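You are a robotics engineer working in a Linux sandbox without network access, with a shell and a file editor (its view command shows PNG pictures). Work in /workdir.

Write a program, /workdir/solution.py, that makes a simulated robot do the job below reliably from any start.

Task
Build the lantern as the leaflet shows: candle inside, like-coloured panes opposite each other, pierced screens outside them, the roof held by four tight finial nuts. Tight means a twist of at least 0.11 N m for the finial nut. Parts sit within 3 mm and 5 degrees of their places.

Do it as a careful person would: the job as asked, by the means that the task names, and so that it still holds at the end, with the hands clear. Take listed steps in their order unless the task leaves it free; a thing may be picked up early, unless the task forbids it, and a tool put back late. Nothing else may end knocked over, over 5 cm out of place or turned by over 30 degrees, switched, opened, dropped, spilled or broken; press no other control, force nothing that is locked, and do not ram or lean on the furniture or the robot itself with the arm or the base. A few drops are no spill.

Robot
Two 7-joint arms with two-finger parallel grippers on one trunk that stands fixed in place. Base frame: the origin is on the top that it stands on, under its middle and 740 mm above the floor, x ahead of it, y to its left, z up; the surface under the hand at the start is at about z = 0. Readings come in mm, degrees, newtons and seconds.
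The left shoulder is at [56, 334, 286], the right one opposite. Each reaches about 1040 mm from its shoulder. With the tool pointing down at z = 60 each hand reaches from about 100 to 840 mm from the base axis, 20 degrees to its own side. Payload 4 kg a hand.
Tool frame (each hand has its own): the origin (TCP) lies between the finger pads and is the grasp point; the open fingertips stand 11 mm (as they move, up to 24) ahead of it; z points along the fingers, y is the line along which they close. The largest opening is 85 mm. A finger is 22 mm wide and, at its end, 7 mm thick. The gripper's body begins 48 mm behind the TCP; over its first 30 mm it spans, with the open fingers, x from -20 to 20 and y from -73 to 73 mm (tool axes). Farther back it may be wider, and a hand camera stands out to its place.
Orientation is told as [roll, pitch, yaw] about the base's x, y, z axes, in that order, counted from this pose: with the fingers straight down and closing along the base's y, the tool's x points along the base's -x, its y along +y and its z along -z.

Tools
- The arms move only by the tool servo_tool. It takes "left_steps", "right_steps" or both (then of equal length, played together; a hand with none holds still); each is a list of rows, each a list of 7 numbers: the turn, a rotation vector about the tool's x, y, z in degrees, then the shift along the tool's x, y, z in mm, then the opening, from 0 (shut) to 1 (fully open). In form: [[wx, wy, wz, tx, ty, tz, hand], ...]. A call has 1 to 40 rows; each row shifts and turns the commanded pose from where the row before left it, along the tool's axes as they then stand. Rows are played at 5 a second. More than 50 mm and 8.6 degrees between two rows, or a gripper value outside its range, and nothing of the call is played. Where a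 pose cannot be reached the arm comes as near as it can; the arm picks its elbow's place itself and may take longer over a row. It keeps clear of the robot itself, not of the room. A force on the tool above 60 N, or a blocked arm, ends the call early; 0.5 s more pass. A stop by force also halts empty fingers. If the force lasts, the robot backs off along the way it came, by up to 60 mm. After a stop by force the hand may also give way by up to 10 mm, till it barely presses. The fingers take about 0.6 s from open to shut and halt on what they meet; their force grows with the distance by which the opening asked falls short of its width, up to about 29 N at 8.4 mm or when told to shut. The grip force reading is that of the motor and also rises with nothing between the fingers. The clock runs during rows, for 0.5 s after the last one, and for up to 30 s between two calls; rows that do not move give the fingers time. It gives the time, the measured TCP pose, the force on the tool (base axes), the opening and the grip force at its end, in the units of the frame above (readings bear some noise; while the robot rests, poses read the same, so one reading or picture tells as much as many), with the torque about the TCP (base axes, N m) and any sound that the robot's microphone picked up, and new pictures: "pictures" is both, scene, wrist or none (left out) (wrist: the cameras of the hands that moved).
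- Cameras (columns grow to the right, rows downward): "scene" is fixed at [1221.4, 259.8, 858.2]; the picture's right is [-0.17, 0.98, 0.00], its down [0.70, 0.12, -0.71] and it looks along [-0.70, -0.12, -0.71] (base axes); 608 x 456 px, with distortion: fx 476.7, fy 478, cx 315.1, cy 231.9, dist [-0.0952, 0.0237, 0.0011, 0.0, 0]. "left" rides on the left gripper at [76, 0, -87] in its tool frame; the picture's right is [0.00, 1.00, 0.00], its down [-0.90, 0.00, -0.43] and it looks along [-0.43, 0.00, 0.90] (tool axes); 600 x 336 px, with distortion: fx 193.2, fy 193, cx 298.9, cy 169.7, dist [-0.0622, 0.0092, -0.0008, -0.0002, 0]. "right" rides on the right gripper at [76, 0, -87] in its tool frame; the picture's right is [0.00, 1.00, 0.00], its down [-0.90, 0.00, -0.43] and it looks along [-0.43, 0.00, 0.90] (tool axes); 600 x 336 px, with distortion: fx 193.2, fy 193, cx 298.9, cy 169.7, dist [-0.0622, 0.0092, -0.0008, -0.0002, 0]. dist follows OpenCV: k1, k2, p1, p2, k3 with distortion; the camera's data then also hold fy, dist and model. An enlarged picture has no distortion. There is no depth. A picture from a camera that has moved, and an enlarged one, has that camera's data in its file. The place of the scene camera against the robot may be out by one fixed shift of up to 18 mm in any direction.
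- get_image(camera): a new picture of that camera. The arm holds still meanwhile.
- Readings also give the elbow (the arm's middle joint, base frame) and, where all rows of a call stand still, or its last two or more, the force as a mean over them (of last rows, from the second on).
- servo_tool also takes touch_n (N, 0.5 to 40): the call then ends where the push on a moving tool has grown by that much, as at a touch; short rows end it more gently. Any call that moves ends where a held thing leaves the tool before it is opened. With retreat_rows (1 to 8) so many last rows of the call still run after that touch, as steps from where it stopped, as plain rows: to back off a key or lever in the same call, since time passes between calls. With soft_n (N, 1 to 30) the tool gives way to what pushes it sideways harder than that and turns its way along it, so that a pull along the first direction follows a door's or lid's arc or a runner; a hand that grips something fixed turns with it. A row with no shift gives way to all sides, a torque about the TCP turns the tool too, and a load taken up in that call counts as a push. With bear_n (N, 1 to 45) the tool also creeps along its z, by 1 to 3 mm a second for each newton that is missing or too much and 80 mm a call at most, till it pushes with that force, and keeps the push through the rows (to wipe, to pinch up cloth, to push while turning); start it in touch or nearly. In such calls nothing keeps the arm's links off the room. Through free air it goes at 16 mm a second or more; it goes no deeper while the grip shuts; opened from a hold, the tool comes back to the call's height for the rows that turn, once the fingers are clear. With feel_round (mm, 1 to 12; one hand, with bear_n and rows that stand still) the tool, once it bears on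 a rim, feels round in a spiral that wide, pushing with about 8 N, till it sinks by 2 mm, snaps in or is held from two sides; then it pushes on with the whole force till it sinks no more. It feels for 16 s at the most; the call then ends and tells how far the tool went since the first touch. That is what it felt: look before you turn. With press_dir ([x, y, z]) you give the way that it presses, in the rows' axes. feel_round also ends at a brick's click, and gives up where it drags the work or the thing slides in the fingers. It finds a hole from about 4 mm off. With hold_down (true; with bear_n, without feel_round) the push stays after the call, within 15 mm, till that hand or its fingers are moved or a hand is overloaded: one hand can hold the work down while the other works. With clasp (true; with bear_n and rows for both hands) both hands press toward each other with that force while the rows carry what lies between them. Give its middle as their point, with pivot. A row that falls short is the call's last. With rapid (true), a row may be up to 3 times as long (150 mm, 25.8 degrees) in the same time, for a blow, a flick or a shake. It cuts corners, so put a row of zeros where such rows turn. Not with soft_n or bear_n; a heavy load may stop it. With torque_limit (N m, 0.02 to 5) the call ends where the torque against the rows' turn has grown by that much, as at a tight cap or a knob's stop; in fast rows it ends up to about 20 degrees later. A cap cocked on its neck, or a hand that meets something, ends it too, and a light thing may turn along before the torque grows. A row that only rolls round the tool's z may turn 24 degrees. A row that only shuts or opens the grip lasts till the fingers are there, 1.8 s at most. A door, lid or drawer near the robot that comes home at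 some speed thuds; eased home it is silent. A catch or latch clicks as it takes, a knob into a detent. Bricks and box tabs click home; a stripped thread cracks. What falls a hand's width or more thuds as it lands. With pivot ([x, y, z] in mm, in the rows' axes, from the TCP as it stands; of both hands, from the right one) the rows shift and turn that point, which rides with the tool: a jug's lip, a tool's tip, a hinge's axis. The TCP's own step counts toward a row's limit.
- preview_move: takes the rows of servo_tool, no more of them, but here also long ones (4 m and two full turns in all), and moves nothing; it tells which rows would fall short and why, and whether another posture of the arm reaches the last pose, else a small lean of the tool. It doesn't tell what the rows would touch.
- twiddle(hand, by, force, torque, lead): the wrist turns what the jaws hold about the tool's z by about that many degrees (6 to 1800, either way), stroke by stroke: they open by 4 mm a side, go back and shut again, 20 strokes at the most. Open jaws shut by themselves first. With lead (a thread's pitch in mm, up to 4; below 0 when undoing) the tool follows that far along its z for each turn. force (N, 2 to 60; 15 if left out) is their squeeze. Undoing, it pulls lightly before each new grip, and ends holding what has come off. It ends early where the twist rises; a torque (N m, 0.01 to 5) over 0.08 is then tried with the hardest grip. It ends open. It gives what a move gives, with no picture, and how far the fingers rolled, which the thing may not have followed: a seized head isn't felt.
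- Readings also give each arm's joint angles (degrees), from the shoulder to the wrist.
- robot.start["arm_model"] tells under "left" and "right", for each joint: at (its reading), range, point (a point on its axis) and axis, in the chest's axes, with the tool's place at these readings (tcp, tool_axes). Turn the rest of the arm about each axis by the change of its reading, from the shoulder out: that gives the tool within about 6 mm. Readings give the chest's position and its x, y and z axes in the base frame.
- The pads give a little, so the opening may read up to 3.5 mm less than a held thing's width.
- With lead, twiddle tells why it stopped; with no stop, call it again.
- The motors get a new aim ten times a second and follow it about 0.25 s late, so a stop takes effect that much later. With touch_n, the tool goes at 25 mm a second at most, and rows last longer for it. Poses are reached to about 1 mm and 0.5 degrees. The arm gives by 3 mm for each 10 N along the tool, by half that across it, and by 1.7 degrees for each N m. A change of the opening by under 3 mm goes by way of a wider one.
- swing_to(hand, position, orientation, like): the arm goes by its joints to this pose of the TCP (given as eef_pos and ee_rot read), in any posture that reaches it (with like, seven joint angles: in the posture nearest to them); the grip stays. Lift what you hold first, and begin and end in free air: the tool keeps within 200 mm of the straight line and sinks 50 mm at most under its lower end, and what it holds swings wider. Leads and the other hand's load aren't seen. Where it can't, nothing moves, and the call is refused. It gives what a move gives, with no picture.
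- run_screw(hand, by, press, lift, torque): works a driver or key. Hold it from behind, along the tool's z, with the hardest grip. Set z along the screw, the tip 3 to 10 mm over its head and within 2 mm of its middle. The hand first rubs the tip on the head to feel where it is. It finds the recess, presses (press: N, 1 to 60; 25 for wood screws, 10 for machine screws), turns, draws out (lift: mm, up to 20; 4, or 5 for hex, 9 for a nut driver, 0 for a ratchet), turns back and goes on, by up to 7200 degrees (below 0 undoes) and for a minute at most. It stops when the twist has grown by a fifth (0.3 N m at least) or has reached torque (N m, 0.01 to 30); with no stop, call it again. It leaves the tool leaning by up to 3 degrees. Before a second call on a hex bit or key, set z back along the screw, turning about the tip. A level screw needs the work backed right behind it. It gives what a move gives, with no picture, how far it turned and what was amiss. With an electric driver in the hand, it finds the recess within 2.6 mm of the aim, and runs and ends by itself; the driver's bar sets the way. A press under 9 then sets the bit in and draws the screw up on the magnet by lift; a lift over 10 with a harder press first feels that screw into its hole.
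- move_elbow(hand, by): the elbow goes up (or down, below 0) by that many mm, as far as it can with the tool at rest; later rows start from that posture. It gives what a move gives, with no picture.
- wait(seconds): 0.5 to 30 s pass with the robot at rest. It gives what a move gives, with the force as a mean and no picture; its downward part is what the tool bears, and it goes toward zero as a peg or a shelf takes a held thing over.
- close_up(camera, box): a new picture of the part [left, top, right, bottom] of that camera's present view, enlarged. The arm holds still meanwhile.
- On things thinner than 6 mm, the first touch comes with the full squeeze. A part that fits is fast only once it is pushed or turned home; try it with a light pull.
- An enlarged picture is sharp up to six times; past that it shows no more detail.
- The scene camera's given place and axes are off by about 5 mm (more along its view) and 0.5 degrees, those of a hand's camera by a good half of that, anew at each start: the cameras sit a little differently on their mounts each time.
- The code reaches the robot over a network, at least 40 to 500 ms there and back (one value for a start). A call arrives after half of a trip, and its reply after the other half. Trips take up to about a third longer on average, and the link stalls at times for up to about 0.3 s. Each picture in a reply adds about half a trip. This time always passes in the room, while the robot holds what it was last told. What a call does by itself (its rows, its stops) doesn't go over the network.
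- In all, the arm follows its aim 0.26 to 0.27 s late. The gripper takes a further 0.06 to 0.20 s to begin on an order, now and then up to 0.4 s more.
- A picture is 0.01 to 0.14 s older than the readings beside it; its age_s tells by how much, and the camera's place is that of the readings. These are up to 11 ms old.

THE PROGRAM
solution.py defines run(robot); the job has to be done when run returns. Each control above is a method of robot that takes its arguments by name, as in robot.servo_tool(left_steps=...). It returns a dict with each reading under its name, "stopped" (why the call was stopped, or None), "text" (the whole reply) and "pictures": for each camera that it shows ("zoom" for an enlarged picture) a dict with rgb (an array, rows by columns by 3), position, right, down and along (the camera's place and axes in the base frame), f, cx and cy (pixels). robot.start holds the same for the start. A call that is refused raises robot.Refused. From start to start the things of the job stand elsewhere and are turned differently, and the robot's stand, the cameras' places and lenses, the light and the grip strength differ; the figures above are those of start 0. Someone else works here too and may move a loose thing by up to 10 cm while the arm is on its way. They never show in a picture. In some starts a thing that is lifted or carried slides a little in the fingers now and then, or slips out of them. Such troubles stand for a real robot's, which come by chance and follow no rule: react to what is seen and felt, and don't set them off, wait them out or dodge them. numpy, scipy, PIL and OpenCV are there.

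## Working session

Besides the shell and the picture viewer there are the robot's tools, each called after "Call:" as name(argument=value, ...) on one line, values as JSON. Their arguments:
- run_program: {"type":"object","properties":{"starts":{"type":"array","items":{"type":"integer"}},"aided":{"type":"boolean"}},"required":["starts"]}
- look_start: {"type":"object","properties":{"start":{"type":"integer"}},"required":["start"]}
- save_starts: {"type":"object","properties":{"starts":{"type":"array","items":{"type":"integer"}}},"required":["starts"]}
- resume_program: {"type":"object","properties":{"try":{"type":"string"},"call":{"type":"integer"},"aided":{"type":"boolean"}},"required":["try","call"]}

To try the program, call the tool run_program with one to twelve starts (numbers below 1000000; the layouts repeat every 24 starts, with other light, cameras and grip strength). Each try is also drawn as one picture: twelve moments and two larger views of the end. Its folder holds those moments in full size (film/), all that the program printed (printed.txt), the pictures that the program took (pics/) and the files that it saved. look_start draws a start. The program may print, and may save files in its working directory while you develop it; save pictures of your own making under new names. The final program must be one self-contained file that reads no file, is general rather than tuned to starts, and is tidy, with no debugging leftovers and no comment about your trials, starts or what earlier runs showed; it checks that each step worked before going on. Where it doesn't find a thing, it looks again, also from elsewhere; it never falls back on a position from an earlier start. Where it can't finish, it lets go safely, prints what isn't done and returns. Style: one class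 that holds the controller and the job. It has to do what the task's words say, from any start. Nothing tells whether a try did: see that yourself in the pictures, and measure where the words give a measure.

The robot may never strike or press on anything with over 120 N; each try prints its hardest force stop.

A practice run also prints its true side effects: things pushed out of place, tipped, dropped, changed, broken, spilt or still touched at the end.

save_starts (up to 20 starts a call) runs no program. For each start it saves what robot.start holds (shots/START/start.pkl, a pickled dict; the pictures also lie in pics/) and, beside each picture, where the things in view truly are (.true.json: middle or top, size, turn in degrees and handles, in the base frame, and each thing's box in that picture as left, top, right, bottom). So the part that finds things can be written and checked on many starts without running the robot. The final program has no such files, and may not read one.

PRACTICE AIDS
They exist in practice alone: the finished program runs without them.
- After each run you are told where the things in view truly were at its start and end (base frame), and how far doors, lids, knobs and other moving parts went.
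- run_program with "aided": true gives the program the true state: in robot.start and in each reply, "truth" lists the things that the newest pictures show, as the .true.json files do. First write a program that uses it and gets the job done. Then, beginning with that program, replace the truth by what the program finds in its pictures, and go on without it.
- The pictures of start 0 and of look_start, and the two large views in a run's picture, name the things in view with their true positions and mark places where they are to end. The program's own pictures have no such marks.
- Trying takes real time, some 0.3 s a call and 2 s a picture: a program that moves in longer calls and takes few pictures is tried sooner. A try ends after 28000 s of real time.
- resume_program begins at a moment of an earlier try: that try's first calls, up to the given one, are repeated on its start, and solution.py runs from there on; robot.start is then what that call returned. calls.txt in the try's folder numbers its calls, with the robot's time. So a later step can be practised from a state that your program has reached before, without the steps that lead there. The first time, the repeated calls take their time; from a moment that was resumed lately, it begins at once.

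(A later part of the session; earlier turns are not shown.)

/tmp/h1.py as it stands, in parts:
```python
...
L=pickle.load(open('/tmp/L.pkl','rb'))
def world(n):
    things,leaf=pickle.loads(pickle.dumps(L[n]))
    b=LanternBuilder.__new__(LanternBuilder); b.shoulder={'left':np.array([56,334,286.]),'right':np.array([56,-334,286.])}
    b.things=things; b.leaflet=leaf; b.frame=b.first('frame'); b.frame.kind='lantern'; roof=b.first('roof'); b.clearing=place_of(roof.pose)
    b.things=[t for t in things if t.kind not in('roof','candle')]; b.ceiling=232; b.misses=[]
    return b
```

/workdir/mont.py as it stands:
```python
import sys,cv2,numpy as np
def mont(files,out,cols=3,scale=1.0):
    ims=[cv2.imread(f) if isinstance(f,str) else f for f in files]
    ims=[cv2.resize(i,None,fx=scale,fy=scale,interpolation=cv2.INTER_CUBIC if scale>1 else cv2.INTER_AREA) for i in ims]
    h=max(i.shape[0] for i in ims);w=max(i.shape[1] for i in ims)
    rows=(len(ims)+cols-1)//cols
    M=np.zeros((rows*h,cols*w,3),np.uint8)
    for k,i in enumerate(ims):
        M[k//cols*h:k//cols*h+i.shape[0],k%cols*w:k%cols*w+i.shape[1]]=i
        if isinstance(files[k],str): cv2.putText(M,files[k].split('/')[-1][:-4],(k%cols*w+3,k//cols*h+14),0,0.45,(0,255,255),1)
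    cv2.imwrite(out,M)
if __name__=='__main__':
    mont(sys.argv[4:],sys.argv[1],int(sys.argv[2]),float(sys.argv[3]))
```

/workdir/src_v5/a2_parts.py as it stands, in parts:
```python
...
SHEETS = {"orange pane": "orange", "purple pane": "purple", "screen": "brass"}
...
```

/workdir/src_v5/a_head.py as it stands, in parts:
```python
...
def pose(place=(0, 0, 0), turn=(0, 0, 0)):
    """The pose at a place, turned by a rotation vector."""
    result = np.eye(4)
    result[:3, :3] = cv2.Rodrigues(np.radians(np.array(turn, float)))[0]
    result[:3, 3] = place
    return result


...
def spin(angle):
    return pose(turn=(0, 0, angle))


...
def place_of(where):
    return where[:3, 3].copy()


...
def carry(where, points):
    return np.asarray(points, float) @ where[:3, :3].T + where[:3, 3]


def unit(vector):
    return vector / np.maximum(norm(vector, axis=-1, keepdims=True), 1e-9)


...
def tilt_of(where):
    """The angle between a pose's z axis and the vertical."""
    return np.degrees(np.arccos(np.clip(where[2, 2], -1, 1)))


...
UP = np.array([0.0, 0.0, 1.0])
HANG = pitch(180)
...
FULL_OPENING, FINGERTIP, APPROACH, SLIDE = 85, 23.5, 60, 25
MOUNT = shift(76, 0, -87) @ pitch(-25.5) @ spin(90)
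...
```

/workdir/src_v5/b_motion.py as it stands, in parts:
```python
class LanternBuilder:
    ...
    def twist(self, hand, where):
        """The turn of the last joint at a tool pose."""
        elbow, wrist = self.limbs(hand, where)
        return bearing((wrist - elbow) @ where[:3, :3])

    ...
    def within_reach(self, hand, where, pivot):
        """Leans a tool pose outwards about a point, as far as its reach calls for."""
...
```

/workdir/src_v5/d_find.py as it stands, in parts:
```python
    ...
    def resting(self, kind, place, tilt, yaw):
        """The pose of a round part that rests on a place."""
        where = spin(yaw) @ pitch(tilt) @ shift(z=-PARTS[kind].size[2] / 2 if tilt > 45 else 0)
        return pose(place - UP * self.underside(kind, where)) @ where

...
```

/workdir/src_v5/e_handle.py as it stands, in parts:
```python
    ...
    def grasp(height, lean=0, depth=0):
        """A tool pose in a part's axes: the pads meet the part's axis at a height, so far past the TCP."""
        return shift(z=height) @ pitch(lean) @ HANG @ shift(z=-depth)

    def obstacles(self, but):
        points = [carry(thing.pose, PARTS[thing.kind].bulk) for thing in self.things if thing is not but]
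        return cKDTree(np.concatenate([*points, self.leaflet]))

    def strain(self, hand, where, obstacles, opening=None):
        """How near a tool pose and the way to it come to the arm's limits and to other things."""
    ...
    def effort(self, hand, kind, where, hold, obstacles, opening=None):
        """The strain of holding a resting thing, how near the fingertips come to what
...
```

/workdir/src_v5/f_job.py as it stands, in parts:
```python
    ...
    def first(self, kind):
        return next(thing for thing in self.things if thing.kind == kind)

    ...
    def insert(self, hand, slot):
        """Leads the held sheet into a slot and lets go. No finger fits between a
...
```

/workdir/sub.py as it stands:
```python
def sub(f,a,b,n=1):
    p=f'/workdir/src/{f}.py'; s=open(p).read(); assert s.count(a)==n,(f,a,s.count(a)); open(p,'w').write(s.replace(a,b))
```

```bash
cd /workdir; cat src/e_handle* src/f_job*
```

```text
    # ---- Taking and putting things ----

    @staticmethod
    def grasp(height, lean=0, depth=0):
        """A tool pose in a part's axes: the pads meet the part's axis at a height, so far past the TCP."""
        return shift(z=height) @ pitch(lean) @ HANG @ shift(z=-depth)

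    def obstacles(self, but):
        points = [carry(thing.pose, PARTS[thing.kind].bulk) for thing in self.things if thing is not but]
        return cKDTree(np.concatenate([*points, self.leaflet]))

    def strain(self, hand, where, obstacles, opening=None):
        """How near a tool pose and the way to it come to the arm's limits and to other things."""
        if abs(where[2, 1]) > 0.36 or where[2, 2] > -0.4:
            return np.inf
        elbow, wrist = self.limbs(hand, where)
        forearm, outward = unit(wrist - elbow), unit((wrist - self.shoulder[hand]) * (1 - UP))
        margins = [1 - 2.5 * abs(where[2, 1]), (145 - abs(self.twist(hand, where))) / 90,
                   ((forearm - forearm @ where[:3, 2] * where[:3, 2]) @ outward - 0.15) / 0.25,
                   ((carry(where, HAND[:, :3])[:, 2] - HAND[:, 3]).min() - BOARD) / 15]
        if min(margins) > 0:
            margins.append(min(self.slack(hand, where), self.slack(hand, where @ shift(z=-APPROACH)) + 5) / 20)
        if min(margins) > 0:
            fingers = [(x, side * (opening / 2 + y), z, radius)
                       for side in (-1, 1) for x, y, z, radius in FINGER if opening]
            balls = np.array([*HAND, *fingers])
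            centres = carry(where, balls[:, :3] - UP * np.array([0, 0.5, 1])[:, None, None] * APPROACH)
            links = np.linspace((self.shoulder[hand], elbow), (elbow, wrist), 8)[1:]
            for points, radii in ((centres, balls[:, 3]), (links, (72, 45))):
                margins.append((obstacles.query(points, distance_upper_bound=90)[0] - radii).min() / 15)
        return sum(max(1 - margin, 0) ** 2 for margin in margins) if min(margins) > 0 else np.inf

    def effort(self, hand, kind, where, hold, obstacles, opening=None):
        """The strain of holding a resting thing, how near the fingertips come to what
        it rests on, and how often the fingers have missed when they came that way."""
        tool = where @ hold
        strain = self.strain(hand, tool, obstacles, opening)
        if strain == np.inf:
            return strain
        tips = [oblong(11, width / 2 + 7, finger_reach(width)) for width in GRIPS[kind]]
        gap = carry(tool, tips)[..., 2].min() - self.underside(kind, where)
        misses = sum(norm(place_of(miss - tool)) < 20 and norm(turn_of(inv(miss) @ tool)) < 35 for miss in self.misses)
        return strain + max(1 - gap / 4, 0) ** 2 + 3 * misses if gap > 0.8 else np.inf

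    def choose(self, hand, thing, holds, targets=()):
        """Of some holds, each with a cost, the easiest by which to take a thing and to put it at
        a target. Gives the thing's like pose that it counts from, the hold and the target, or None."""
        kind, obstacles = thing.kind, self.obstacles(thing)
        sources = [thing.pose @ spin(angle) for angle in range(0, 360, PARTS[kind].period)]
        best, way = np.inf, None
        for hold, cost in sorted(holds, key=lambda option: option[1]):
            if cost >= best:
                break
            takes = [self.effort(hand, kind, source, hold, obstacles, GRIPS[kind][1]) for source in sources]
            cost += min(takes)
            if cost < best:
                puts = [self.effort(hand, kind, target, hold, obstacles) + min(tilt_of(target), 20) / 20
                        for target in targets] or [0]
                if cost + min(puts) < best:
                    best = cost + min(puts)
                    way = sources[np.argmin(takes)], hold, (targets or [None])[np.argmin(puts)]
        return way

    def close_in(self, hand, kind, goal):
        """Goes the last way to a grasp and shuts the fingers, or else backs away with open ones."""
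        width, opening = GRIPS[kind]
        self.move(hand, goal @ shift(z=8 - APPROACH), pace=8)
        if not self.move(hand, goal, pace=4, touch_n=5):
            self.move(hand, self.aim[hand] @ shift(z=-1.5))
        if norm(place_of(self.tool(hand) - goal)) > 10 or abs(self.grip(hand, 0) - width) > 1.2 + width / 15:
            self.misses.append(goal)
            self.grip(hand, opening)
            self.move(hand, goal @ shift(z=-APPROACH), pace=10)
            raise RuntimeError(f"the fingers missed the {kind}")

    def take(self, hand, thing, way):
        """Picks a thing up in a chosen way."""
        if way is None:
            raise RuntimeError(f"the {thing.kind} can't be taken where it is")
        thing.pose, hold, _ = way
        self.opening[hand] = GRIPS[thing.kind][1]
        self.travel(hand, thing.pose @ hold @ shift(z=-APPROACH))
        if not self.confirm(hand, thing):
            raise RuntimeError(f"the {thing.kind} has been moved")
        self.close_in(hand, thing.kind, thing.pose @ hold)
        if thing.kind in IN_HAND:
            thing.views = []
            self.confirm(hand, thing, 2)
        self.seize(hand, thing, thing.pose)
        self.rise(hand, 20, pace=8)
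        if self.regard(hand) > 8:
            self.lower(hand, thing.pose)
            self.release(hand, thing.pose)
            raise RuntimeError(f"the {thing.kind} slid in the fingers")

    def seize(self, hand, thing, where):
        """Notes a thing as held at a pose, but centred and squared between the pads."""
        held = inv(self.tool(hand)) @ where
        axis = held[:3, 2] * (1, 0, 1)
        held = swing(carry(held, UP * place_of(inv(held))[2]),
                     np.degrees(np.cross(held[:3, 2], unit(axis)))) @ held
        if thing.kind in SHEETS:
            held = held @ spin(wrap(bearing(inv(held)[:, 0]), 180))
        thing.hold = inv(shift(y=-held[1, 3]) @ held)
        self.load[hand] = thing

    def gap(self, hand, seat):
        """How far the load is above a seat."""
        return self.tool(hand)[2, 3] - (seat @ self.load[hand].hold)[2, 3]

    def lower(self, hand, seat, near=14, force=5):
        """Lowers the load onto a seat till it touches, slowly for the last mm, and gives the gap.
        A load that slips out meanwhile is next looked for on that seat."""
        thing = self.load[hand]
        goal = seat @ thing.hold
        try:
            if self.gap(hand, seat) < near + 2 or self.move(hand, shift(z=near) @ goal, pace=5, touch_n=force):
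                self.move(hand, shift(z=-4) @ goal, pace=1.5, touch_n=force)
        except RuntimeError:
            thing.pose, thing.views = seat, []
            raise
        return self.gap(hand, seat)

    def release(self, hand, seat, opening=None, back=APPROACH):
        """Lets go of the load at a seat and draws the fingers away from it."""
        thing, self.load[hand] = self.load[hand], None
        thing.pose, thing.views = seat, []
        self.grip(hand, opening or GRIPS[thing.kind][1])
        self.move(hand, self.aim[hand] @ shift(z=-back), pace=10)

    def probe(self, hand, goal):
        """Presses the shut fingertips down to a tool pose, and gives how far above it they are held up."""
        self.grip(hand, 0)
        if self.move(hand, shift(z=8) @ goal, pace=5, touch_n=12):
            self.move(hand, shift(z=-5) @ goal, pace=1.5, touch_n=6)
        gap = self.tool(hand)[2, 3] - goal[2, 3]
        self.rise(hand, 30)
        return gap

    def set_down(self, hand, seat):
        """Carries the load to a place on the table and leaves it there."""
        self.travel(hand, shift(z=45) @ seat @ self.load[hand].hold)
        self.regard(hand)
        self.move(hand, shift(z=35) @ seat @ self.load[hand].hold, pace=5, touch_n=5)
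        self.lower(hand, seat)
        self.release(hand, seat)

    def bring(self, hand, seats, height, back=0):
        """Carries the load over the frame, its foot at a height and so far back from the camera, and
        sees where the frame is. Gives the easiest of some seats, which are in the frame's axes."""
        other = "left" if hand == "right" else "right"
        hold = self.load[hand].hold
        for _ in range(3):
            obstacles = self.obstacles(self.load[hand])
            seat = min(seats, key=lambda seat: (self.strain(hand, self.frame.pose @ seat @ hold, obstacles),
                                                abs(self.twist(hand, self.frame.pose @ seat @ hold))))
            goal = shift(z=height - seat[2, 3]) @ self.frame.pose @ seat @ hold
            self.travel(hand, pose(-back * goal[:3, 0]) @ goal)
            if self.confirm_seat(hand, seat):
                return self.frame.pose @ seat
            self.park(hand)
            self.find(other, self.frame)
            self.park(other)
        raise RuntimeError("the frame can't be made out")

    # ---- The job ----

    def first(self, kind):
        return next(thing for thing in self.things if thing.kind == kind)

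    def strike_off(self, thing):
        self.things = [other for other in self.things if other is not thing]

    def survey(self):
        """Finds the parts roughly, then the frame and the rack exactly."""
        for hand in ("right", "left"):
            self.park(hand)
        self.ceiling, views = 175, []
        for turn in (0, -6, 6):
            views += self.sweep("left", self.fan("left", turn))
            self.things, self.leaflet = [], self.spot_leaflet(views)
            for kind, count in KIT.items():
                self.things += [SimpleNamespace(kind=kind, pose=where, views=[])
                                for where in islice(self.spot(views, kind, self.things), count)]
            if len(self.things) == sum(KIT.values()):
                break
        else:
            raise RuntimeError("some parts were not found")
        self.frame, rack, self.clearing = self.first("frame"), self.first("rack"), place_of(self.first("roof").pose)
        self.find("left", self.frame)
        self.park("left")
        self.find("right", self.frame)
        self.find("right", rack)
        for slot in SLOTS:
            where = rack.pose @ pose(slot)
            face = carry(where, lattice(span(36, 12), (0,), (70, 100)))[None]
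            kind = max(SHEETS, key=lambda kind: self.share(views + rack.views, SHEETS[kind], face).mean())
            self.things.append(SimpleNamespace(kind=kind, pose=where, views=[]))
        if [sum(thing.kind == kind for thing in self.things) for kind in SHEETS] != [2, 2, 4]:
            raise RuntimeError("the panes and screens could not be told apart")
        self.park("right")

    def pass_candle(self, candle):
        """Picks up the lying candle with the left hand, and takes it over by its top with the right."""
        holds = [(self.grasp(20, lean, depth), abs(abs(lean) - 90) / 30 + depth / 10)
                 for lean in (*range(-120, -70, 5), *range(75, 125, 5)) for depth in (3, 6, 10)]
        self.take("left", candle, self.choose("left", candle, holds))
        meeting = pose((430, 20, 290), (45, 0, 0)) @ spin(90)
        meeting = min((meeting @ spin(angle) for angle in (0, 180)), key=lambda where: (where @ candle.hold)[2, 2])
        self.travel("left", meeting @ candle.hold)
        hold = min((spin(angle) @ self.grasp(56) for angle in (0, 180)), key=lambda hold: (meeting @ hold)[2, 0])
        self.opening["right"] = GRIPS["candle"][1]
        self.travel("right", meeting @ hold @ shift(z=-APPROACH - 20))
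        self.regard("left")
        where = self.tool("left") @ inv(candle.hold)
        where = where @ spin(bearing((inv(where) @ meeting)[:, 0]))
        self.close_in("right", "candle", where @ hold)
        self.seize("right", candle, where)
        places = [place_of(self.frame.pose) * share + self.shoulder["left"] * (1 - UP) * (1 - share)
                  for share in (0.4, 0.5, 0.6)]
        obstacles = self.obstacles(candle)
        aside = min((pose(place) @ spin(angle) for place in places for angle in range(0, 360, 45)),
                    key=lambda seat: self.strain("right", seat @ candle.hold, obstacles, GRIPS["candle"][1]))
        self.release("left", aside, 75)
        self.park("left")

    def set_candle(self):
        candle, hand = self.first("candle"), "left"
        seats = [shift(z=FLOOR) @ spin(angle) for angle in range(0, 360, 90)]
        self.find(hand, candle)
        if tilt_of(candle.pose) > 45:
            self.pass_candle(candle)
            hand = "right"
        else:
            holds = [(self.grasp(height, lean, 10), abs(lean) / 15 + height / 40)
                     for lean in range(-30, 31, 2) for height in (44, 56)]
            self.take(hand, candle, self.choose(hand, candle, holds, [self.frame.pose @ seat for seat in seats]))
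        for _ in range(4):
            seat = self.bring(hand, seats, 180)
            self.regard(hand)
            self.move(hand, shift(z=150) @ seat @ candle.hold, pace=5)
            if abs(self.lower(hand, seat)) < 4.5:
                break
            self.rise(hand, 180 - FLOOR, pace=15)
        else:
            raise RuntimeError("the candle does not go into its ring")
        self.release(hand, seat, 58, 0)
        self.rise(hand, 130, pace=15)
        if not self.confirm(hand, candle) or norm(place_of(candle.pose - seat)) > 4:
            raise RuntimeError("the candle does not stand in its ring")
        self.strike_off(candle)
        self.park(hand)

    def insert(self, hand, slot):
        """Leads the held sheet into a slot and lets go. No finger fits between a
        screen and its pane, so a screen slides down the last part by itself."""
        sheet = self.load[hand]
        for nudge in ((0, 0), (0, 1.2), (2, 0), (0, -1.2), (-2, 0), (0, 2.5), (0, -2.5)):
            seat = self.bring(hand, [slot, slot @ spin(180)], 195) @ shift(*nudge)
            if self.lower(hand, shift(z=116) @ seat, 40, 7) < 0:
                break
            self.rise(hand, 40, pace=10)
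        else:
            raise RuntimeError(f"the {sheet.kind} does not go into its slot")
        goal = shift(z=1) @ seat @ sheet.hold
        if sheet.kind == "screen":
            goal[2, 3] = FLOOR + SHEET_HEIGHT + FINGERTIP + 2
        self.move(hand, goal, pace=5, touch_n=8)
        self.release(hand, seat, 14, 52)

    def set_sheet(self, kind, side):
        """Sets a sheet in and presses on its edge, to feel that it is home.
        One that slips out right over its slot may have fallen home as well."""
        sheet, hand = self.first(kind), "right"
        slot = spin(side) @ shift(0, 57.9 if kind == "screen" else 50.8, FLOOR)
        self.find(hand, sheet)
        self.take(hand, sheet, self.choose(hand, sheet, [(self.grasp(105), 0)]))
        try:
            self.insert(hand, slot)
        except RuntimeError:
            if self.load[hand] or norm(place_of(self.tool(hand) - self.frame.pose @ slot)[:2]) > 8:
                raise
        edge = carry(self.frame.pose @ slot, (0, 3.5, SHEET_HEIGHT + FINGERTIP))
        gap = self.probe(hand, pose(edge - place_of(self.aim[hand])) @ self.aim[hand])
        if abs(gap) > 3:
            sheet.pose = shift(z=gap) @ self.frame.pose @ slot
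            raise RuntimeError(f"the {kind} does not sit in its slot")
        self.strike_off(sheet)

    def set_roof(self):
        roof, hand = self.first("roof"), "left"
        seats = [shift(z=POST_TOP) @ spin(angle) for angle in range(0, 360, 90)]
        self.park("right")
        self.find(hand, roof)
        holds = [(self.grasp(65, lean, 12), abs(lean) / 10) for lean in range(-20, 21, 4)]
        self.take(hand, roof, self.choose(hand, roof, holds, [self.frame.pose @ seat for seat in seats]))
        for _ in range(4):
            seat = self.bring(hand, seats, 190, 45)
            self.regard(hand)
            self.move(hand, shift(z=30) @ seat @ roof.hold, pace=5)
            if abs(self.lower(hand, seat, 30)) < 3.5:
                break
            self.rise(hand, 30, pace=8)
        else:
            raise RuntimeError("the roof does not go over the studs")
        self.release(hand, seat)
        self.strike_off(roof)
        self.frame.kind, self.ceiling = "lantern", 232

    def restage(self, hand, nut):
        """Moves a nut that lies, or stands too far off, to where the roof stood, and tells whether it could.
        If one move can't stand it up, it is laid with its tip away from the arm, from where the next can."""
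        holds = [(self.grasp(12, lean, depth), (depth - 12) / 5)
                 for lean in range(-160, 161, 4) for depth in (12, 13.5, 15, 17, 18.5, 20)]
        away = bearing(self.clearing - self.shoulder[hand]) + span(30, 15)
        for tilts, yaws in (((0, 10, 20), range(0, 360, 15)), ((88,), away), ((126,), away)):
            targets = [self.resting("nut", self.clearing, tilt, yaw) @ spin(angle)
                       for tilt, yaw, angle in product(tilts, yaws, (0, 180))]
            way = self.choose(hand, nut, holds, targets)
            if way:
                self.take(hand, nut, way)
                self.set_down(hand, way[2])
                return True
        return False

    def fetch_nut(self, hand):
        """Takes the nearest loose nut, upright and from straight above. One that is hemmed in waits."""
        nuts = [thing for thing in self.things if thing.kind == "nut"]
        for nut in sorted(nuts, key=lambda nut: norm(place_of(nut.pose) - self.shoulder[hand])):
            for _ in range(5):
                self.find(hand, nut)
                way = self.choose(hand, nut, [(self.grasp(24), 0)])
                if way:
                    self.take(hand, nut, way)
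                    return nut
                if not self.restage(hand, nut):
                    break
        raise RuntimeError("no nut can be taken")

    def set_nut(self, post):
        """Starts a nut on a stud, with a wobble if it rests on the stud's end.
        A light pull after the first part of a turn tells that the thread has taken."""
        hand = "left"
        nut = self.fetch_nut(hand)
        seats = [pose(post + THREAD_TOP * UP) @ spin(angle) for angle in range(0, 360, 15)]
        for _ in range(4):
            seat = self.bring(hand, seats, 200)
            self.regard(hand)
            self.move(hand, shift(z=24) @ seat @ nut.hold, pace=5)
            wobble = 2.2 if self.lower(hand, seat, 24, 4) > 2 else 0
            self.play(hand, [pose(wobble * np.sin(np.pi * part) * heading(1080 * part))
                             @ self.aim[hand] @ spin(75 * part) for part in np.arange(1, 37) / 36], bear_n=5)
            if not self.rise(hand, 20, pace=1, touch_n=4 + max(self.push(hand), 0)):
                break
        else:
            raise RuntimeError("the nut does not take on its stud")
        self.release(hand, seat, back=25)
        self.strike_off(nut)

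    def tighten(self, post):
        """Runs a nut down till it is tight, and feels by its tip that it sits on the roof."""
        hand = "left"
        if norm(place_of(self.tool(hand)) - carry(self.frame.pose, post + STUD_TOP * UP)) > 90:
            self.find(hand, self.frame)
        foot = carry(self.frame.pose, post)
        over = pose(foot) @ spin(bearing(foot - self.shoulder[hand]) + 180) @ HANG
        self.opening[hand] = GRIPS["nut"][1]
        self.travel(hand, shift(z=THREAD_TOP + 60) @ over)
        if not self.move(hand, shift(z=THREAD_TOP + 28) @ over, pace=3, touch_n=5):
            raise RuntimeError("the fingers do not go round the nut")
        for _ in range(5):
            stop = self.note(hand, self.robot.twiddle(hand=hand, by=1800, lead=0.8, torque=TORQUE))["stopped"]
            if stop:
                break
        self.opening[hand] = GRIPS["nut"][1]
        self.rise(hand, 45, pace=10)
        tip = POST_TOP + PLATE + PARTS["nut"].size[2] + FINGERTIP
        gap = self.probe(hand, shift(z=tip - self.aim[hand][2, 3]) @ self.aim[hand])
        if "rose to the torque" not in str(stop) or abs(gap) > 2.5:
            raise RuntimeError("the nut is not tight on the roof")
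        self.park(hand)

    def recover(self):
        """Puts back what the hands hold, or failing that puts it down, and takes them out of the way."""
        for hand in sorted(SIDE, key=lambda hand: self.load[hand] is not None):
            for last in (False, False, True):
                try:
                    if self.load[hand] and last:
                        self.rise(hand, -self.aim[hand][2, 3], pace=5, touch_n=5)
                        self.release(hand, self.tool(hand) @ inv(self.load[hand].hold))
                    elif self.load[hand]:
                        self.set_down(hand, self.load[hand].pose)
                    self.park(hand)
                    break
                except (RuntimeError, self.robot.Refused) as trouble:
                    print(trouble)

    def steps(self):
        yield "finding the parts", self.survey
        yield "the candle", self.set_candle
        for kind, sides in (("orange pane", (0, 180)), ("purple pane", (90, 270)), ("screen", (0, 90, 180, 270))):
            for number, side in enumerate(sides, 1):
                yield f"{kind} {number}", partial(self.set_sheet, kind, side)
        yield "the roof", self.set_roof
        for number, post in enumerate(POSTS[[0, 2, 1, 3]], 1):
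            yield f"nut {number}", partial(self.set_nut, post)
            yield f"tightening nut {number}", partial(self.tighten, post)

    def build(self):
        steps = list(self.steps())
        for done, (name, step) in enumerate(steps):
            for _ in range(6):
                try:
                    step()
                    break
                except (RuntimeError, self.robot.Refused) as trouble:
                    print(f"{name}: {trouble}")
                    self.recover()
            else:
                print("Not done:", ", ".join(name for name, _ in steps[done:]))
                break
        else:
            print("The lantern is built.")


def run(robot):
    LanternBuilder(robot).build()
```

```bash
cd /workdir; cat /tmp/h1.py; echo ------; cat /tmp/h2.py; echo -----; cat src/trace.py; echo ----; cat src/x_nut.py; cat mk.py; ls runs | tail -30
```

```text
import sys; sys.argv=['x']; sys.path.insert(0,'/workdir')
from show import *
L=pickle.load(open('/tmp/L.pkl','rb'))
def world(n):
    things,leaf=pickle.loads(pickle.dumps(L[n]))
    b=LanternBuilder.__new__(LanternBuilder); b.shoulder={'left':np.array([56,334,286.]),'right':np.array([56,-334,286.])}
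    b.things=things; b.leaflet=leaf; b.frame=b.first('frame'); b.frame.kind='lantern'; roof=b.first('roof'); b.clearing=place_of(roof.pose)
    b.things=[t for t in things if t.kind not in('roof','candle')]; b.ceiling=232; b.misses=[]
    return b
------
import sys; sys.path.insert(0,'/tmp')
from h1 import *
import time
rng=np.random.default_rng(int(__import__('os').environ.get('S',0)))
for n in sorted(L):
    b=world(n); nuts=[t for t in b.things if t.kind=='nut']; nut=nuts[rng.integers(4)]
    nut.pose=b.resting('nut',place_of(nut.pose),rng.choice([88,126]),rng.uniform(0,360))
    s=f'{n} r{norm((place_of(nut.pose)-(56,334,0))[:2]):.0f} t{tilt_of(nut.pose):.0f} y{wrap(bearing(nut.pose[:,2])-bearing(place_of(nut.pose)-(56,334,0))):.0f}:'
    log=[]
    def take(h,t,way):
        if way is None: raise RuntimeError
        log.append(f' [take lean{180-tilt_of(way[0]@way[1]):.0f} roll{np.degrees(np.arcsin((way[0]@way[1])[2,1])):.0f} tw{b.twist(h,way[0]@way[1]):.0f} put t{tilt_of(way[2]):.0f} lean{180-tilt_of(way[2]@way[1]):.0f} tw{b.twist(h,way[2]@way[1]):.0f}]')
    def down(h,seat): nut.pose=seat
    b.take=take; b.set_down=down; t=time.time()
    try:
        for k in range(4):
            b.restage("left",nut) or take(0,0,None)
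            if tilt_of(nut.pose)<30: break
        else: log.append(' LOOP')
    except RuntimeError: log.append(' FAIL')
    print(s,''.join(log),f'{time.time()-t:.0f}s',flush=True)
-----


# DEV TRACE (appended to the program for practice runs only)
import sys as _sys, pickle as _pk, time as _tm, traceback as _tb
np.set_printoptions(suppress=True, precision=1, linewidth=220)
def _brief(r):
    return ' | '.join(l[:220] for l in r['text'].split('\n') if l.strip() and not l.startswith(('left_','right_','chest','t:','left joints','right joints','truth','picture','zoom','Picture')))
def _ps(w):
    return f"{place_of(w)} y{bearing(w[:,0]):.1f} t{tilt_of(w):.1f}"
class _Spy:
    def __init__(s, r): s.r = r; s.start = r.start; s.Refused = r.Refused; s.last = r.start; s.n = 0
    def __getattr__(s, n):
        def f(**k):
            s.n += 1
            r = s.last = getattr(s.r, n)(**k)
            h = k.get('hand') or ('left' if 'left_steps' in k else 'right')
            if n != 'close_up':
                print(f"   #{s.n} {r['t']:.0f}s {n[:5]} {h[0]}", r[h+'_eef_pos'], r[h+'_ee_rot'], 'o', r[h+'_opening'], 'F', r[h+'_force'], 'J', np.round(r[h+'_joint angles']).astype(int), _brief(r))
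            return r
        return f
class _Dev(LanternBuilder):
    log = []
    def snap(s, hand, centre, size):
        v = super().snap(hand, centre, size); v.n = s.robot.n; v.truth = s.robot.last.get('truth', [])
        d = dict(vars(v), mount=s.mount[hand], by=[f.name for f in _tb.extract_stack()[-6:-1]]); d['rgb'] = cv2.imencode('.jpg', v.rgb[:, :, ::-1], [1, 97])[1]
        d['load'] = v.load and dict(kind=v.load.kind, hold=v.load.hold); s.log.append(d); s.view = v
        if v.load:
            w = v.tool @ inv(v.load.hold); s.versus('HELD', v.load.kind, w, v.tool)
        return v
    def versus(s, tag, kind, w, axes=np.eye(4)):
        c = carry(w, UP * PARTS[kind].size[2] / 2)
        T = [t for t in s.view.truth if kind in t['name'] and 'board' not in t['name'] and (kind != 'lantern')]
        if T:
            t = min(T, key=lambda t: norm(c - t['centre']))
            print(f'     {tag} {kind} truth-est', (t['centre'] - c) @ axes[:3, :3], 'yaw', round(wrap(t['yaw'] - bearing(w[:, 0]), PARTS[kind].period), 1), 'tilt', t['tilt'], round(tilt_of(w), 1))
    def match(s, view, kind, where):
        m = super().match(view, kind, where)
        if _sys._getframe(1).f_code.co_qualname.startswith('LanternBuilder.locate'): return m
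        print(f'     match #{view.n} {kind} {m:.2f}', _ps(where))
        [d for d in s.log if d['n'] == view.n][0].setdefault('fits', []).append((kind, where, m)); return m
    def inspect(s, hand, thing, *a):
        ok = super().inspect(hand, thing, *a); print('  inspect', hand, thing.kind, ok, _ps(thing.pose)); s.versus('', thing.kind, thing.pose)
        return ok
    def probe(s, *a):
        g = super().probe(*a); print(f'  probe {g:.1f}'); return g
    def regard(s, hand):
        h = hand; t = s.load[h]; before = s.tool(h) @ inv(t.hold); d = super().regard(hand); w = s.tool(h) @ inv(t.hold)
        if t.kind in SHEETS: return d
        s.log[-1]['regard'] = (t.kind, before, s.tool(h))
        print(f'  regard {t.kind} slid {d:.1f}'); s.versus('AFTER', t.kind, w, s.tool(h)); return d
    def confirm(s, hand, thing, *a, **k):
        w = thing.pose; ok = super().confirm(hand, thing, *a, **k); print('  confirm', thing.kind, ok, place_of(thing.pose - w)); s.versus('', thing.kind, thing.pose); return ok
    def choose(s, hand, thing, holds, targets=()):
        t = _tm.process_time(); w = super().choose(hand, thing, holds, targets)
        print('  choose', thing.kind, w and (f'take tw{s.twist(hand,w[0]@w[1]):.0f} lean{180-tilt_of(w[0]@w[1]):.0f} hold', _ps(w[1]), w[2] is not None and f'put {_ps(w[2])} tw{s.twist(hand,w[2]@w[1]):.0f} lean{180-tilt_of(w[2]@w[1]):.0f}'), f'{_tm.process_time()-t:.1f}s'); return w
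    def lower(s, *a, **k):
        h = super().lower(*a, **k); print(f'  lower {h:.1f}'); return h
    def recover(s, *a, **k):
        print('TROUBLE', s.robot.n, _sys.exc_info()[1], file=_sys.__stdout__ if _OUT is None else _OUT); return super().recover(*a, **k)
for _n in ('survey', 'set_candle', 'set_sheet', 'set_roof', 'set_nut', 'tighten', 'restage', 'pass_candle', 'sweep'):
    def _w(s, *a, _n=_n, **k):
        print('STEP', _n, [x for x in a if isinstance(x, (str, int))], '#', s.robot.n, f'cpu {_tm.process_time():.0f}'); return getattr(LanternBuilder, _n)(s, *a, **k)
    setattr(_Dev, _n, _w)
_OUT = None
def run(robot):
    global _OUT
    _OUT = _sys.stdout; _sys.stdout = open('out.txt', 'w', buffering=1)
    b = globals().get('_Exp', _Dev)(_Spy(robot))
    try:
        b.build()
    except Exception:
        print(_tb.format_exc()); print(_tb.format_exc()[-900:], file=_OUT)
    finally:
        _pk.dump(b.log, open('log.pkl', 'wb')); _sys.stdout.close(); _sys.stdout = _OUT
        print(open('out.txt').read().strip().split('\n')[-1][:300], b.robot.n, 'calls')
----
class _Exp(_Dev):
    def steps(s):
        S = list(super().steps())
        return [S[0], *S[10:]]
import sys
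P=['a_head','a2_parts','b_motion','c_vision','d_find','e_handle','f_job']+([] if 'final' in sys.argv else ['trace']+sys.argv[1:])
s=''.join(open(f'/workdir/src/{p}.py').read()+('\n' if p=='a2_parts' else '') for p in P)
compile(s,'solution.py','exec'); open('/workdir/solution.py','w').write(s); print(len(s.split('\n')),'lines')
025_start48
025_start49
025_start50
025_start51
025_start52
025_start53
025_start54
025_start55
025_start56
025_start57
025_start58
025_start59
026_start12
026_start13
026_start14
026_start15
026_start16
026_start17
027_start60
027_start61
027_start62
027_start63
027_start64
027_start65
027_start66
027_start67
027_start68
027_start69
027_start70
027_start71
```

```bash
cd /workdir; tail -60 runs/027_start69/out.txt | cut -c1-200; echo; tail -50 runs/027_start68/out.txt | cut -c1-200; cat show.py
```

```text
   #420 1449s servo l [394.6, 8.4, 383.5] [0.1, 0.1, 136.0] o 85.2 F [0.3, 0.0, 0.3] J [ 34  22 -16  66   6  93  -4] 
   #422 1452s servo l [501.9, 187.7, 383.8] [-0.1, 0.0, 162.0] o 85.2 F [-0.7, -0.3, 0.3] J [14 21 -6 66  2 93 -2] 
   #424 1454s servo l [350.5, 235.9, 384.1] [-0.1, 0.0, 162.0] o 85.2 F [-0.2, -0.3, -0.4] J [11 -1 -6 93  0 88  0] 
   #426 1456s servo l [279.7, 118.6, 382.1] [0.2, -0.1, 136.0] o 85.2 F [-0.4, 0.0, 0.1] J [ 24  -1 -19  93   0  87   1] 
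   #428 1459s servo l [256.0, 139.8, 298.9] [0.2, -0.1, 136.0] o 85.2 F [-0.4, 0.1, -0.1] J [ 23  -3 -19 111  -1  72   2] 
   #430 1461s servo l [418.6, 231.3, 298.4] [0.1, -0.1, 164.4] o 85.2 F [-0.1, 0.0, 0.2] J [10 10 -6 97  1 73 -1] 
     match #429 nut 0.91 [422.5 113.    0. ] y0.0 t0.0
     match #431 nut 0.85 [422.5 113.    0. ] y0.0 t0.0
  inspect left nut True [422.5 113.    0. ] y0.0 t0.0
  choose nut None 0.1s
STEP restage ['left'] # 431 cpu 99
  choose nut None 7.4s
  choose nut None 10.1s
  choose nut None 9.9s
nut 4: no nut can be taken
   #432 1493s servo l [439.9, 401.3, 376.9] [-0.1, 0.2, -179.9] o 85.2 F [-0.4, -0.2, -0.1] J [-6 10  5 83 -1 87 12] 
   #433 1495s servo r [339.8, -370.2, 375.8] [-0.2, 0.2, -180.0] o 0.0 F [-0.1, 0.5, 0.5] J [ 4 -5 11 98  1 86  7] 
STEP set_nut [] # 433 cpu 127
   #434 1498s servo l [280.1, 93.5, 298.8] [0.1, 0.1, 132.9] o 85.2 F [0.4, -0.2, -0.2] J [ 25   4 -24 104   2  72  -2] 
   #436 1501s servo l [370.9, 247.8, 299.5] [-0.1, 0.1, 165.2] o 85.2 F [-0.1, 0.0, 1.1] J [  8   3  -8 105   1  72   0] 
     match #435 nut 0.91 [422.6 112.9   0. ] y0.0 t0.0
     match #437 nut 0.87 [422.6 112.9   0. ] y0.0 t0.0
  inspect left nut True [422.6 112.9   0. ] y0.0 t0.0
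  choose nut None 0.1s
STEP restage ['left'] # 437 cpu 131
  choose nut None 11.6s
  choose nut None 10.0s
  choose nut None 7.8s
nut 4: no nut can be taken
   #438 1533s servo l [439.2, 400.4, 378.1] [0.0, 0.1, 179.9] o 85.2 F [-0.3, 0.0, 0.0] J [-7 10  5 83 -1 88 12] 
   #439 1535s servo r [339.9, -370.1, 375.8] [-0.2, 0.2, -180.0] o 0.0 F [0.3, -0.6, 0.4] J [ 4 -5 11 98  1 86  7] 
STEP set_nut [] # 439 cpu 161
   #440 1538s servo l [279.6, 93.6, 298.1] [0.1, -0.1, 133.2] o 85.2 F [0.3, -0.5, -0.2] J [ 24   4 -24 104   2  72  -2] 
   #442 1541s servo l [370.9, 246.8, 297.2] [0.3, -0.1, 165.2] o 85.2 F [-0.4, -0.4, -0.5] J [  7   4  -8 105   0  72   0] 
     match #441 nut 0.87 [422.3 113.1   0. ] y0.0 t0.0
     match #443 nut 0.87 [422.3 113.1   0. ] y0.0 t0.0
  inspect left nut True [422.3 113.1   0. ] y0.0 t0.0
  choose nut None 0.1s
STEP restage ['left'] # 443 cpu 163
  choose nut None 6.1s
  choose nut None 7.2s
  choose nut None 6.6s
nut 4: no nut can be taken
   #444 1565s servo l [440.1, 399.6, 375.7] [-0.2, 0.2, -180.0] o 85.2 F [-0.4, 0.6, -0.5] J [-7 10  4 83  0 87 11] 
   #445 1566s servo r [339.9, -370.2, 375.8] [-0.2, 0.2, -180.0] o 0.0 F [0.1, 0.8, -0.8] J [ 4 -5 11 98  1 86  7] 
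STEP set_nut [] # 445 cpu 183
   #446 1569s servo l [279.4, 94.8, 297.9] [-0.3, -0.1, 133.0] o 85.2 F [0.8, -0.4, 0.0] J [ 24   4 -25 104   2  72  -2] 
   #448 1572s servo l [371.9, 247.4, 298.4] [-0.1, -0.1, 165.1] o 85.2 F [0.1, -0.3, -0.5] J [  6   4  -9 105   1  72   0] 
     match #447 nut 0.89 [422.6 113.1   0. ] y0.0 t0.0
     match #449 nut 0.87 [422.6 113.1   0. ] y0.0 t0.0
  inspect left nut True [422.6 113.1   0. ] y0.0 t0.0
  choose nut None 0.1s
STEP restage ['left'] # 449 cpu 186
  choose nut None 9.3s
  choose nut None 9.5s
  choose nut None 9.5s
nut 4: no nut can be taken
   #450 1604s servo l [439.8, 400.4, 376.1] [-0.1, -0.1, 179.7] o 85.2 F [0.2, -0.1, -0.5] J [-8 10  3 83  0 88 12] 
   #451 1606s servo r [339.9, -370.1, 375.8] [-0.2, 0.2, -180.0] o 0.0 F [0.4, 0.0, -0.2] J [ 4 -5 11 98  1 86  7] 
Not done: nut 4, tightening nut 4

     match #750 nut 0.91 [941.6 275.    8. ] y0.0 t0.0
     match #754 nut 0.00 [941.6 275.    8. ] y0.0 t0.0
  inspect left nut False [936. 280.   8.] y-170.0 t0.0
   #755 2103s servo l [782.5, 549.6, 279.3] [0.1, 18.9, -163.1] o 85.4 F [-0.7, 0.2, 0.9] J [-17  55   1  27  -1  79   0] 
   #757 2107s servo l [838.2, 785.0, 269.7] [-0.4, 44.5, -150.0] o 85.4 F [-0.2, -0.2, 0.6] J [-30  62   2  28  -3  46   1] 
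   #758 2108s move_ l [838.2, 785.0, 269.6] [-0.4, 44.5, -150.0] o 85.4 F [-0.7, 0.6, -0.1] J [-30  62   2  28  -3  46   1] left hand out of reach, approached as far as the arm can: row 1
   #759 2109s servo l [838.2, 785.0, 269.7] [-0.4, 44.5, -150.0] o 85.4 F [-0.1, 0.6, 0.6] J [-30  62   2  28  -3  46   1] 
     match #756 nut 0.21 [882.8 639.5  10.8] y116.6 t88.0
     match #760 nut 0.00 [882.8 639.5  10.8] y116.6 t88.0
  inspect left nut False [868. 672.   8.] y-170.0 t0.0
   #761 2116s servo l [218.0, 504.6, 297.9] [0.3, -0.1, -132.1] o 85.4 F [-0.2, -0.1, -0.2] J [-40  -9   7 116   1  73  -1] 
   #763 2119s servo l [118.0, 657.1, 295.3] [0.0, 0.0, -100.1] o 85.4 F [-0.1, -0.2, 0.4] J [-56   4  26 105  -2  71   3] 
     match #762 nut 0.16 [229.3 680.1  19.5] y81.0 t126.0
     match #764 nut 0.19 [229.3 680.1  19.5] y81.0 t126.0
  inspect left nut False [232. 672.   8.] y-170.0 t0.0
STEP sweep ['left'] # 764 cpu 202
   #765 2125s servo l [349.3, 424.5, 383.9] [0.1, 0.0, -161.8] o 85.4 F [0.2, -0.1, -1.0] J [-24  -1  -5  94   0  88   0] 
   #767 2128s servo l [502.5, 474.4, 382.0] [0.1, 0.0, -161.9] o 85.4 F [0.0, 0.4, -0.3] J [-23  22  -8  66   3  92  -2] 
   #769 2131s servo l [638.5, 517.5, 378.2] [0.2, 3.3, -162.1] o 85.4 F [-0.3, -0.6, -0.1] J [-20  44  -6  28   4 105  -1] 
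   #771 2134s servo l [665.0, 245.1, 379.3] [-0.2, 3.6, 172.0] o 85.4 F [0.4, -1.2, 0.1] J [  6  45  -9  27   7 105  -2] 
   #773 2138s servo l [566.2, -8.4, 378.2] [0.0, 3.2, 146.1] o 85.4 F [0.0, 0.4, 0.1] J [ 31  45 -13  27  10 106  -3] 
   #775 2140s servo l [445.8, 70.7, 382.0] [-0.1, 0.1, 146.1] o 85.4 F [-0.1, 0.8, -0.1] J [ 22  22 -19  66   7  92  -6] 
   #777 2143s servo l [521.0, 264.0, 382.8] [0.1, 0.2, 172.1] o 85.4 F [-0.3, -0.2, 0.2] J [ 3 21 -8 66  3 92 -3] 
   #779 2146s servo l [359.5, 287.2, 382.2] [0.3, 0.0, 172.1] o 85.4 F [-0.2, -0.3, -0.1] J [-1 -1 -8 94  0 87  1] 
   #781 2148s servo l [310.0, 160.3, 382.9] [0.0, -0.1, 146.0] o 85.4 F [0.1, 0.3, -0.6] J [ 12  -1 -21  94   0  88   1] 
   #783 2155s servo l [1026.6, 170.8, 277.4] [-11.9, 62.5, 157.1] o 85.4 F [-0.2, 0.1, 0.7] J [  7  68 -10  26  14  22   1] 
   #784 2156s move_ l [1026.6, 170.8, 277.4] [-11.9, 62.5, 157.2] o 85.4 F [0.6, 0.2, 0.0] J [  7  68 -10  26  14  22   0] left hand out of reach, approached as far as the arm can: row 1
   #785 2158s servo l [1026.6, 170.8, 277.4] [-11.9, 62.5, 157.2] o 85.4 F [-0.3, 0.0, 0.2] J [  7  68 -10  26  14  22   0] 
   #787 2161s servo l [773.5, 325.3, 283.1] [0.1, 12.0, 179.9] o 85.4 F [0.0, -0.2, -0.2] J [-2 54 -9 27  8 88 -2] 
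     match #786 nut 0.00 [945.5 276.9   0. ] y0.0 t0.0
     match #788 nut 0.85 [945.5 276.9   0. ] y0.0 t0.0
  inspect left nut False [936. 280.   8.] y-170.0 t0.0
   #789 2168s servo l [1026.8, 474.2, 277.2] [-11.8, 62.2, 175.0] o 85.4 F [0.2, -1.0, -0.5] J [-11  68 -10  27  14  22   1] 
   #790 2169s move_ l [1026.8, 474.2, 277.1] [-11.8, 62.2, 175.0] o 85.4 F [-0.3, 0.7, 0.3] J [-11  68 -10  27  14  22   1] left hand out of reach, approached as far as the arm can: row 1
   #791 2170s servo l [1026.8, 474.2, 277.1] [-11.8, 62.2, 175.0] o 85.4 F [-0.1, -0.2, 0.9] J [-11  68 -10  27  14  22   1] 
   #793 2174s servo l [737.6, 545.4, 281.9] [0.1, 12.2, -162.3] o 85.4 F [0.8, 0.0, -1.7] J [-20  53  -9  29   7  86  -2] 
     match #792 nut 0.00 [905.4 567.2  10.8] y176.4 t88.0
     match #794 nut 0.23 [905.4 567.2  10.8] y176.4 t88.0
  inspect left nut False [908. 552.   8.] y-170.0 t0.0
   #795 2178s servo l [1008.5, 505.7, 274.0] [-0.1, 59.0, -169.1] o 85.4 F [-0.2, -0.5, -0.3] J [-12  67  -6  27  10  27  -5] 
   #796 2179s move_ l [1008.5, 505.7, 274.0] [-0.1, 59.0, -169.1] o 85.4 F [-0.2, 0.5, 0.1] J [-12  67  -6  27  10  27  -5] left hand out of reach, approached as far as the arm can: row 1
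   #797 2180s servo l [1008.5, 505.7, 274.0] [-0.1, 59.0, -169.1] o 85.4 F [-0.4, 0.3, 0.3] J [-12  67  -6  27  10  27  -5] 
   #799 2184s servo l [714.8, 567.5, 286.2] [-0.1, 9.8, -160.3] o 85.4 F [0.0, -0.7, 0.0] J [-22  53  -9  28   8  89  -2] 
     match #798 nut 0.00 [897.5 579.9  10.8] y176.7 t88.0
     match #800 nut 0.26 [897.5 579.9  10.8] y176.7 t88.0
  inspect left nut False [888. 580.   8.] y-170.0 t0.0
nut 4: the nut was not found
   #801 2189s servo l [436.3, 401.0, 376.6] [0.2, -0.1, 179.8] o 85.4 F [0.4, -0.4, 0.1] J [-24  10 -16  83   3  88   8] 
   #802 2190s servo r [340.4, -370.1, 376.3] [0.1, 0.0, -179.9] o 0.0 F [0.1, 1.3, -0.9] J [ 2 -4  9 98  1 86  7] 
Not done: nut 4, tightening nut 4
import sys,pickle,cv2,numpy as np,glob
sys.path.insert(0,'/workdir')
from types import SimpleNamespace
from mont import mont
exec(''.join(open(f'/workdir/src/{p}.py').read()+'\n' for p in ['a_head','a2_parts','b_motion','c_vision','d_find','e_handle','f_job']))
np.set_printoptions(suppress=True,precision=2,linewidth=200)
def views(run):
    out=[]
    for d in pickle.load(open(sorted(glob.glob(f'/workdir/runs/{run}*/log.pkl'),key=len)[0],'rb')):
        v=SimpleNamespace(**d); v.jpg=v.rgb; v.rgb=None; v.load=v.load and SimpleNamespace(**v.load); v.fits=d.get('fits',[]); out.append(v)
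    return out
def ready(v):
    if v.rgb is None: v.rgb=cv2.imdecode(v.jpg,1)[:,:,::-1].copy()
    b=LanternBuilder.__new__(LanternBuilder); b.mount={h:v.mount for h in SIDE}; return b
def draw(v,fits=None,text=''):
    b=ready(v); im=v.rgb[:,:,::-1].copy()
    for k,w,m in (v.fits if fits is None else fits):
        p,n=b.outline(v,k,w)
        for u in b.project(v,carry(w,p)): cv2.circle(im,(int(u[0]*16),int(u[1]*16)),14,(0,255,0),-1,cv2.LINE_AA,4)
        text+=f' {k} {m:.2f}'
    cv2.putText(im,f'{v.n} {text}',(4,16),0,.55,(0,255,255),1); return im
if __name__=='__main__':
    V=views(sys.argv[1]); sel=sys.argv[4:]
    W=[v for v in V if str(v.n) in sel or any(k in sel for k,_,_ in v.fits)]
    mont([draw(v) for v in W[:24]],'/workdir/pics/m.png',int(sys.argv[2]),float(sys.argv[3]))
```

```bash
cd /workdir; cat > /tmp/h3.py <<'E'
import sys; sys.path.insert(0,'/tmp')
from h1 import *
import time, os
def can(b,hand,nut,obs):
    for lean in sorted(range(-160,161,8),key=abs):
        for depth in (12,17):
            hold=b.grasp(12,lean,depth)
            for a in range(0,360,10):
                if b.effort(hand,'nut',nut.pose@spin(a),hold,obs,35)<np.inf: return True
    return False
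rng=np.random.default_rng(1)
res={}
for it in range(int(sys.argv[1]) if len(sys.argv)>1 else 150):
    n=rng.choice(sorted(L)); b=world(n); nut=b.first('nut'); b.things=[t for t in b.things if t.kind!='nut' and t.kind not in SHEETS]+[nut]
    d=rng.uniform(12,80); side=rng.integers(4)*90; u=rng.uniform(-100,100)
    p=carry(b.frame.pose@spin(side),(70+d,u,0))
    if norm((p-place_of(b.first('rack').pose))[:2])<140: continue
    tilt=rng.choice([0,88,126]); nut.pose=b.resting('nut',p,tilt,rng.uniform(0,360)); obs=b.obstacles(nut)
    l=can(b,'left',nut,obs); r=l or can(b,'right',nut,obs)
    res.setdefault((int(d//20)*20,tilt>0),[]).append((l,r))
for k in sorted(res): print(k,len(res[k]),np.mean(res[k],0))
E
time python3 /tmp/h3.py; python3 - <<'E'
import pickle,sys
sys.path.insert(0,'/tmp')
from h1 import *
print(sorted(L)); print([t.kind for t in L[0][0]] if 0 in L else '')
b=world(sorted(L)[0])
for z in (295,385,420,470):
    o=[]
    for r in range(600,960,20):
        eye=np.array([56+r,334,z],float); w=pose(eye)@spin(180)@HANG@pose(-place_of(MOUNT)); o.append((r,round(180-tilt_of(b.within_reach('left',w,eye)))))
    print(z,o)
E
```

```text
(0, np.False_) 4 [0.75 1.  ]
(0, np.True_) 10 [0.2 0.4]
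(20, np.False_) 15 [0.93 1.  ]
(20, np.True_) 34 [0.41 0.56]
(40, np.False_) 15 [0.87 0.93]
(40, np.True_) 20 [0.75 0.95]
(60, np.False_) 12 [1. 1.]
(60, np.True_) 23 [0.87 0.91]
[0, 1, 2, 3, 4, 5, 6, 7, 8, 9, 10, 11, 12, 13, 14, 17, 18, 20, 21, 23]
['rack', 'frame', 'roof', 'candle', 'nut', 'nut', 'nut', 'nut']
295 [(600, 0), (620, 0), (640, 0), (660, 0), (680, 0), (700, 0), (720, 0), (740, 0), (760, 2), (780, 6), (800, 11), (820, 16), (840, 21), (860, 26), (880, 32), (900, 39), (920, 46), (940, 57)]
385 [(600, 0), (620, 0), (640, 0), (660, 0), (680, 0), (700, 0), (720, 1), (740, 6), (760, 10), (780, 14), (800, 19), (820, 24), (840, 29), (860, 34), (880, 40), (900, 46), (920, 54), (940, 60)]
420 [(600, 0), (620, 0), (640, 0), (660, 0), (680, 0), (700, 1), (720, 5), (740, 9), (760, 14), (780, 18), (800, 23), (820, 27), (840, 32), (860, 37), (880, 43), (900, 50), (920, 59), (940, 60)]
470 [(600, 0), (620, 0), (640, 0), (660, 0), (680, 3), (700, 7), (720, 11), (740, 16), (760, 20), (780, 24), (800, 28), (820, 33), (840, 38), (860, 43), (880, 49), (900, 57), (920, 60), (940, 60)]
real	1m19.203s
user	1m18.537s
sys	0m0.351s
```

```bash
cd /workdir; cat sub.py; python3 - <<'E'
from sub import sub
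sub('b_motion', "eye = eye + unit(out) * max(0.6 * eye[2] - norm(out), 0)", "eye = eye + unit(out) * (np.clip(norm(out), 0.6 * eye[2], 820) - norm(out))")
sub('b_motion', '''"""Takes a hand's camera to a place, to look down from there."""''', '''"""Takes a hand's camera to a place, or as near as the arm likes, to look down from there."""''')
sub('c_vision', "left > 880", "left > 950")
sub('e_handle', "(145 - abs(self.twist(hand, where))) / 90", "(160 - abs(self.twist(hand, where))) / 105")
E
cat /tmp/k1.py
cat > /tmp/h4.py <<'E'
import sys; sys.path.insert(0,'/tmp')
from h1 import *
import time, os
rng=np.random.default_rng(1)
res={}
for it in range(150):
    n=rng.choice(sorted(L)); b=world(n); nut=b.first('nut'); b.things=[t for t in b.things if t.kind!='nut' and t.kind not in SHEETS]+[nut]
    d=rng.uniform(12,60); side=rng.integers(4)*90; u=rng.uniform(-100,100)
    p=carry(b.frame.pose@spin(side),(70+d,u,0))
    if norm((p-place_of(b.first('rack').pose))[:2])<140: continue
    nut.pose=b.resting('nut',p,0,0); obs=b.obstacles(nut)
    tools=[pose(p+6*UP)@spin(yaw)@b.grasp(0,lean,FINGERTIP) for yaw in range(0,360,10) for lean in range(-45,46,5)]
    out=[min(b.strain(h,t,obs,46) for t in tools)<np.inf for h in ('left','right')]
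    res.setdefault(int(d//10)*10,[]).append((out[0],any(out)))
for k in sorted(res): print(k,len(res[k]),np.mean(res[k],0))
E
time python3 /tmp/h4.py
```

```text
def sub(f,a,b,n=1):
    p=f'/workdir/src/{f}.py'; s=open(p).read(); assert s.count(a)==n,(f,a,s.count(a)); open(p,'w').write(s.replace(a,b))
import sys; sys.path.insert(0,'/workdir')
from show import *
import inspect,textwrap,os
src=open('/workdir/src/c_vision.py').read(); a=src.index('    def spot('); e=src.index('    def spot_leaflet')
exec(textwrap.dedent(src[a:e]).replace('yield where','yield where, scores[best]'))
for run in sorted(glob.glob('/workdir/runs/02[35]*')):
    run=os.path.basename(run); V=views(run); S=[v for v in V if 'sweep' in v.by][:9]
    for v in S: b=ready(v)
    b.shoulder={'left':np.array([56,334,286.]),'right':np.array([56,-334,286.])}
    b.leaflet=b.spot_leaflet(S); T=[]; o=run[4:]
    for kind,count in KIT.items():
        r=list(islice(spot(b,S,kind,T),count+1)); T+=[SimpleNamespace(kind=kind,pose=w) for w,_ in r[:count]]
        o+=f' | {kind[:2]} '+' '.join(f'{s:.2f}' for _,s in r[count-1:])+(str([tuple(int(x) for x in w[:2,3]) for w,_ in r]) if kind=='candle' else '')
    print(o,flush=True)
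10 21 [0.52 0.86]
20 31 [0.87 0.94]
30 39 [0.95 0.95]
40 32 [0.91 1.  ]
50 18 [0.94 0.94]
real	6m35.670s
user	6m29.049s
sys	0m0.246s
```

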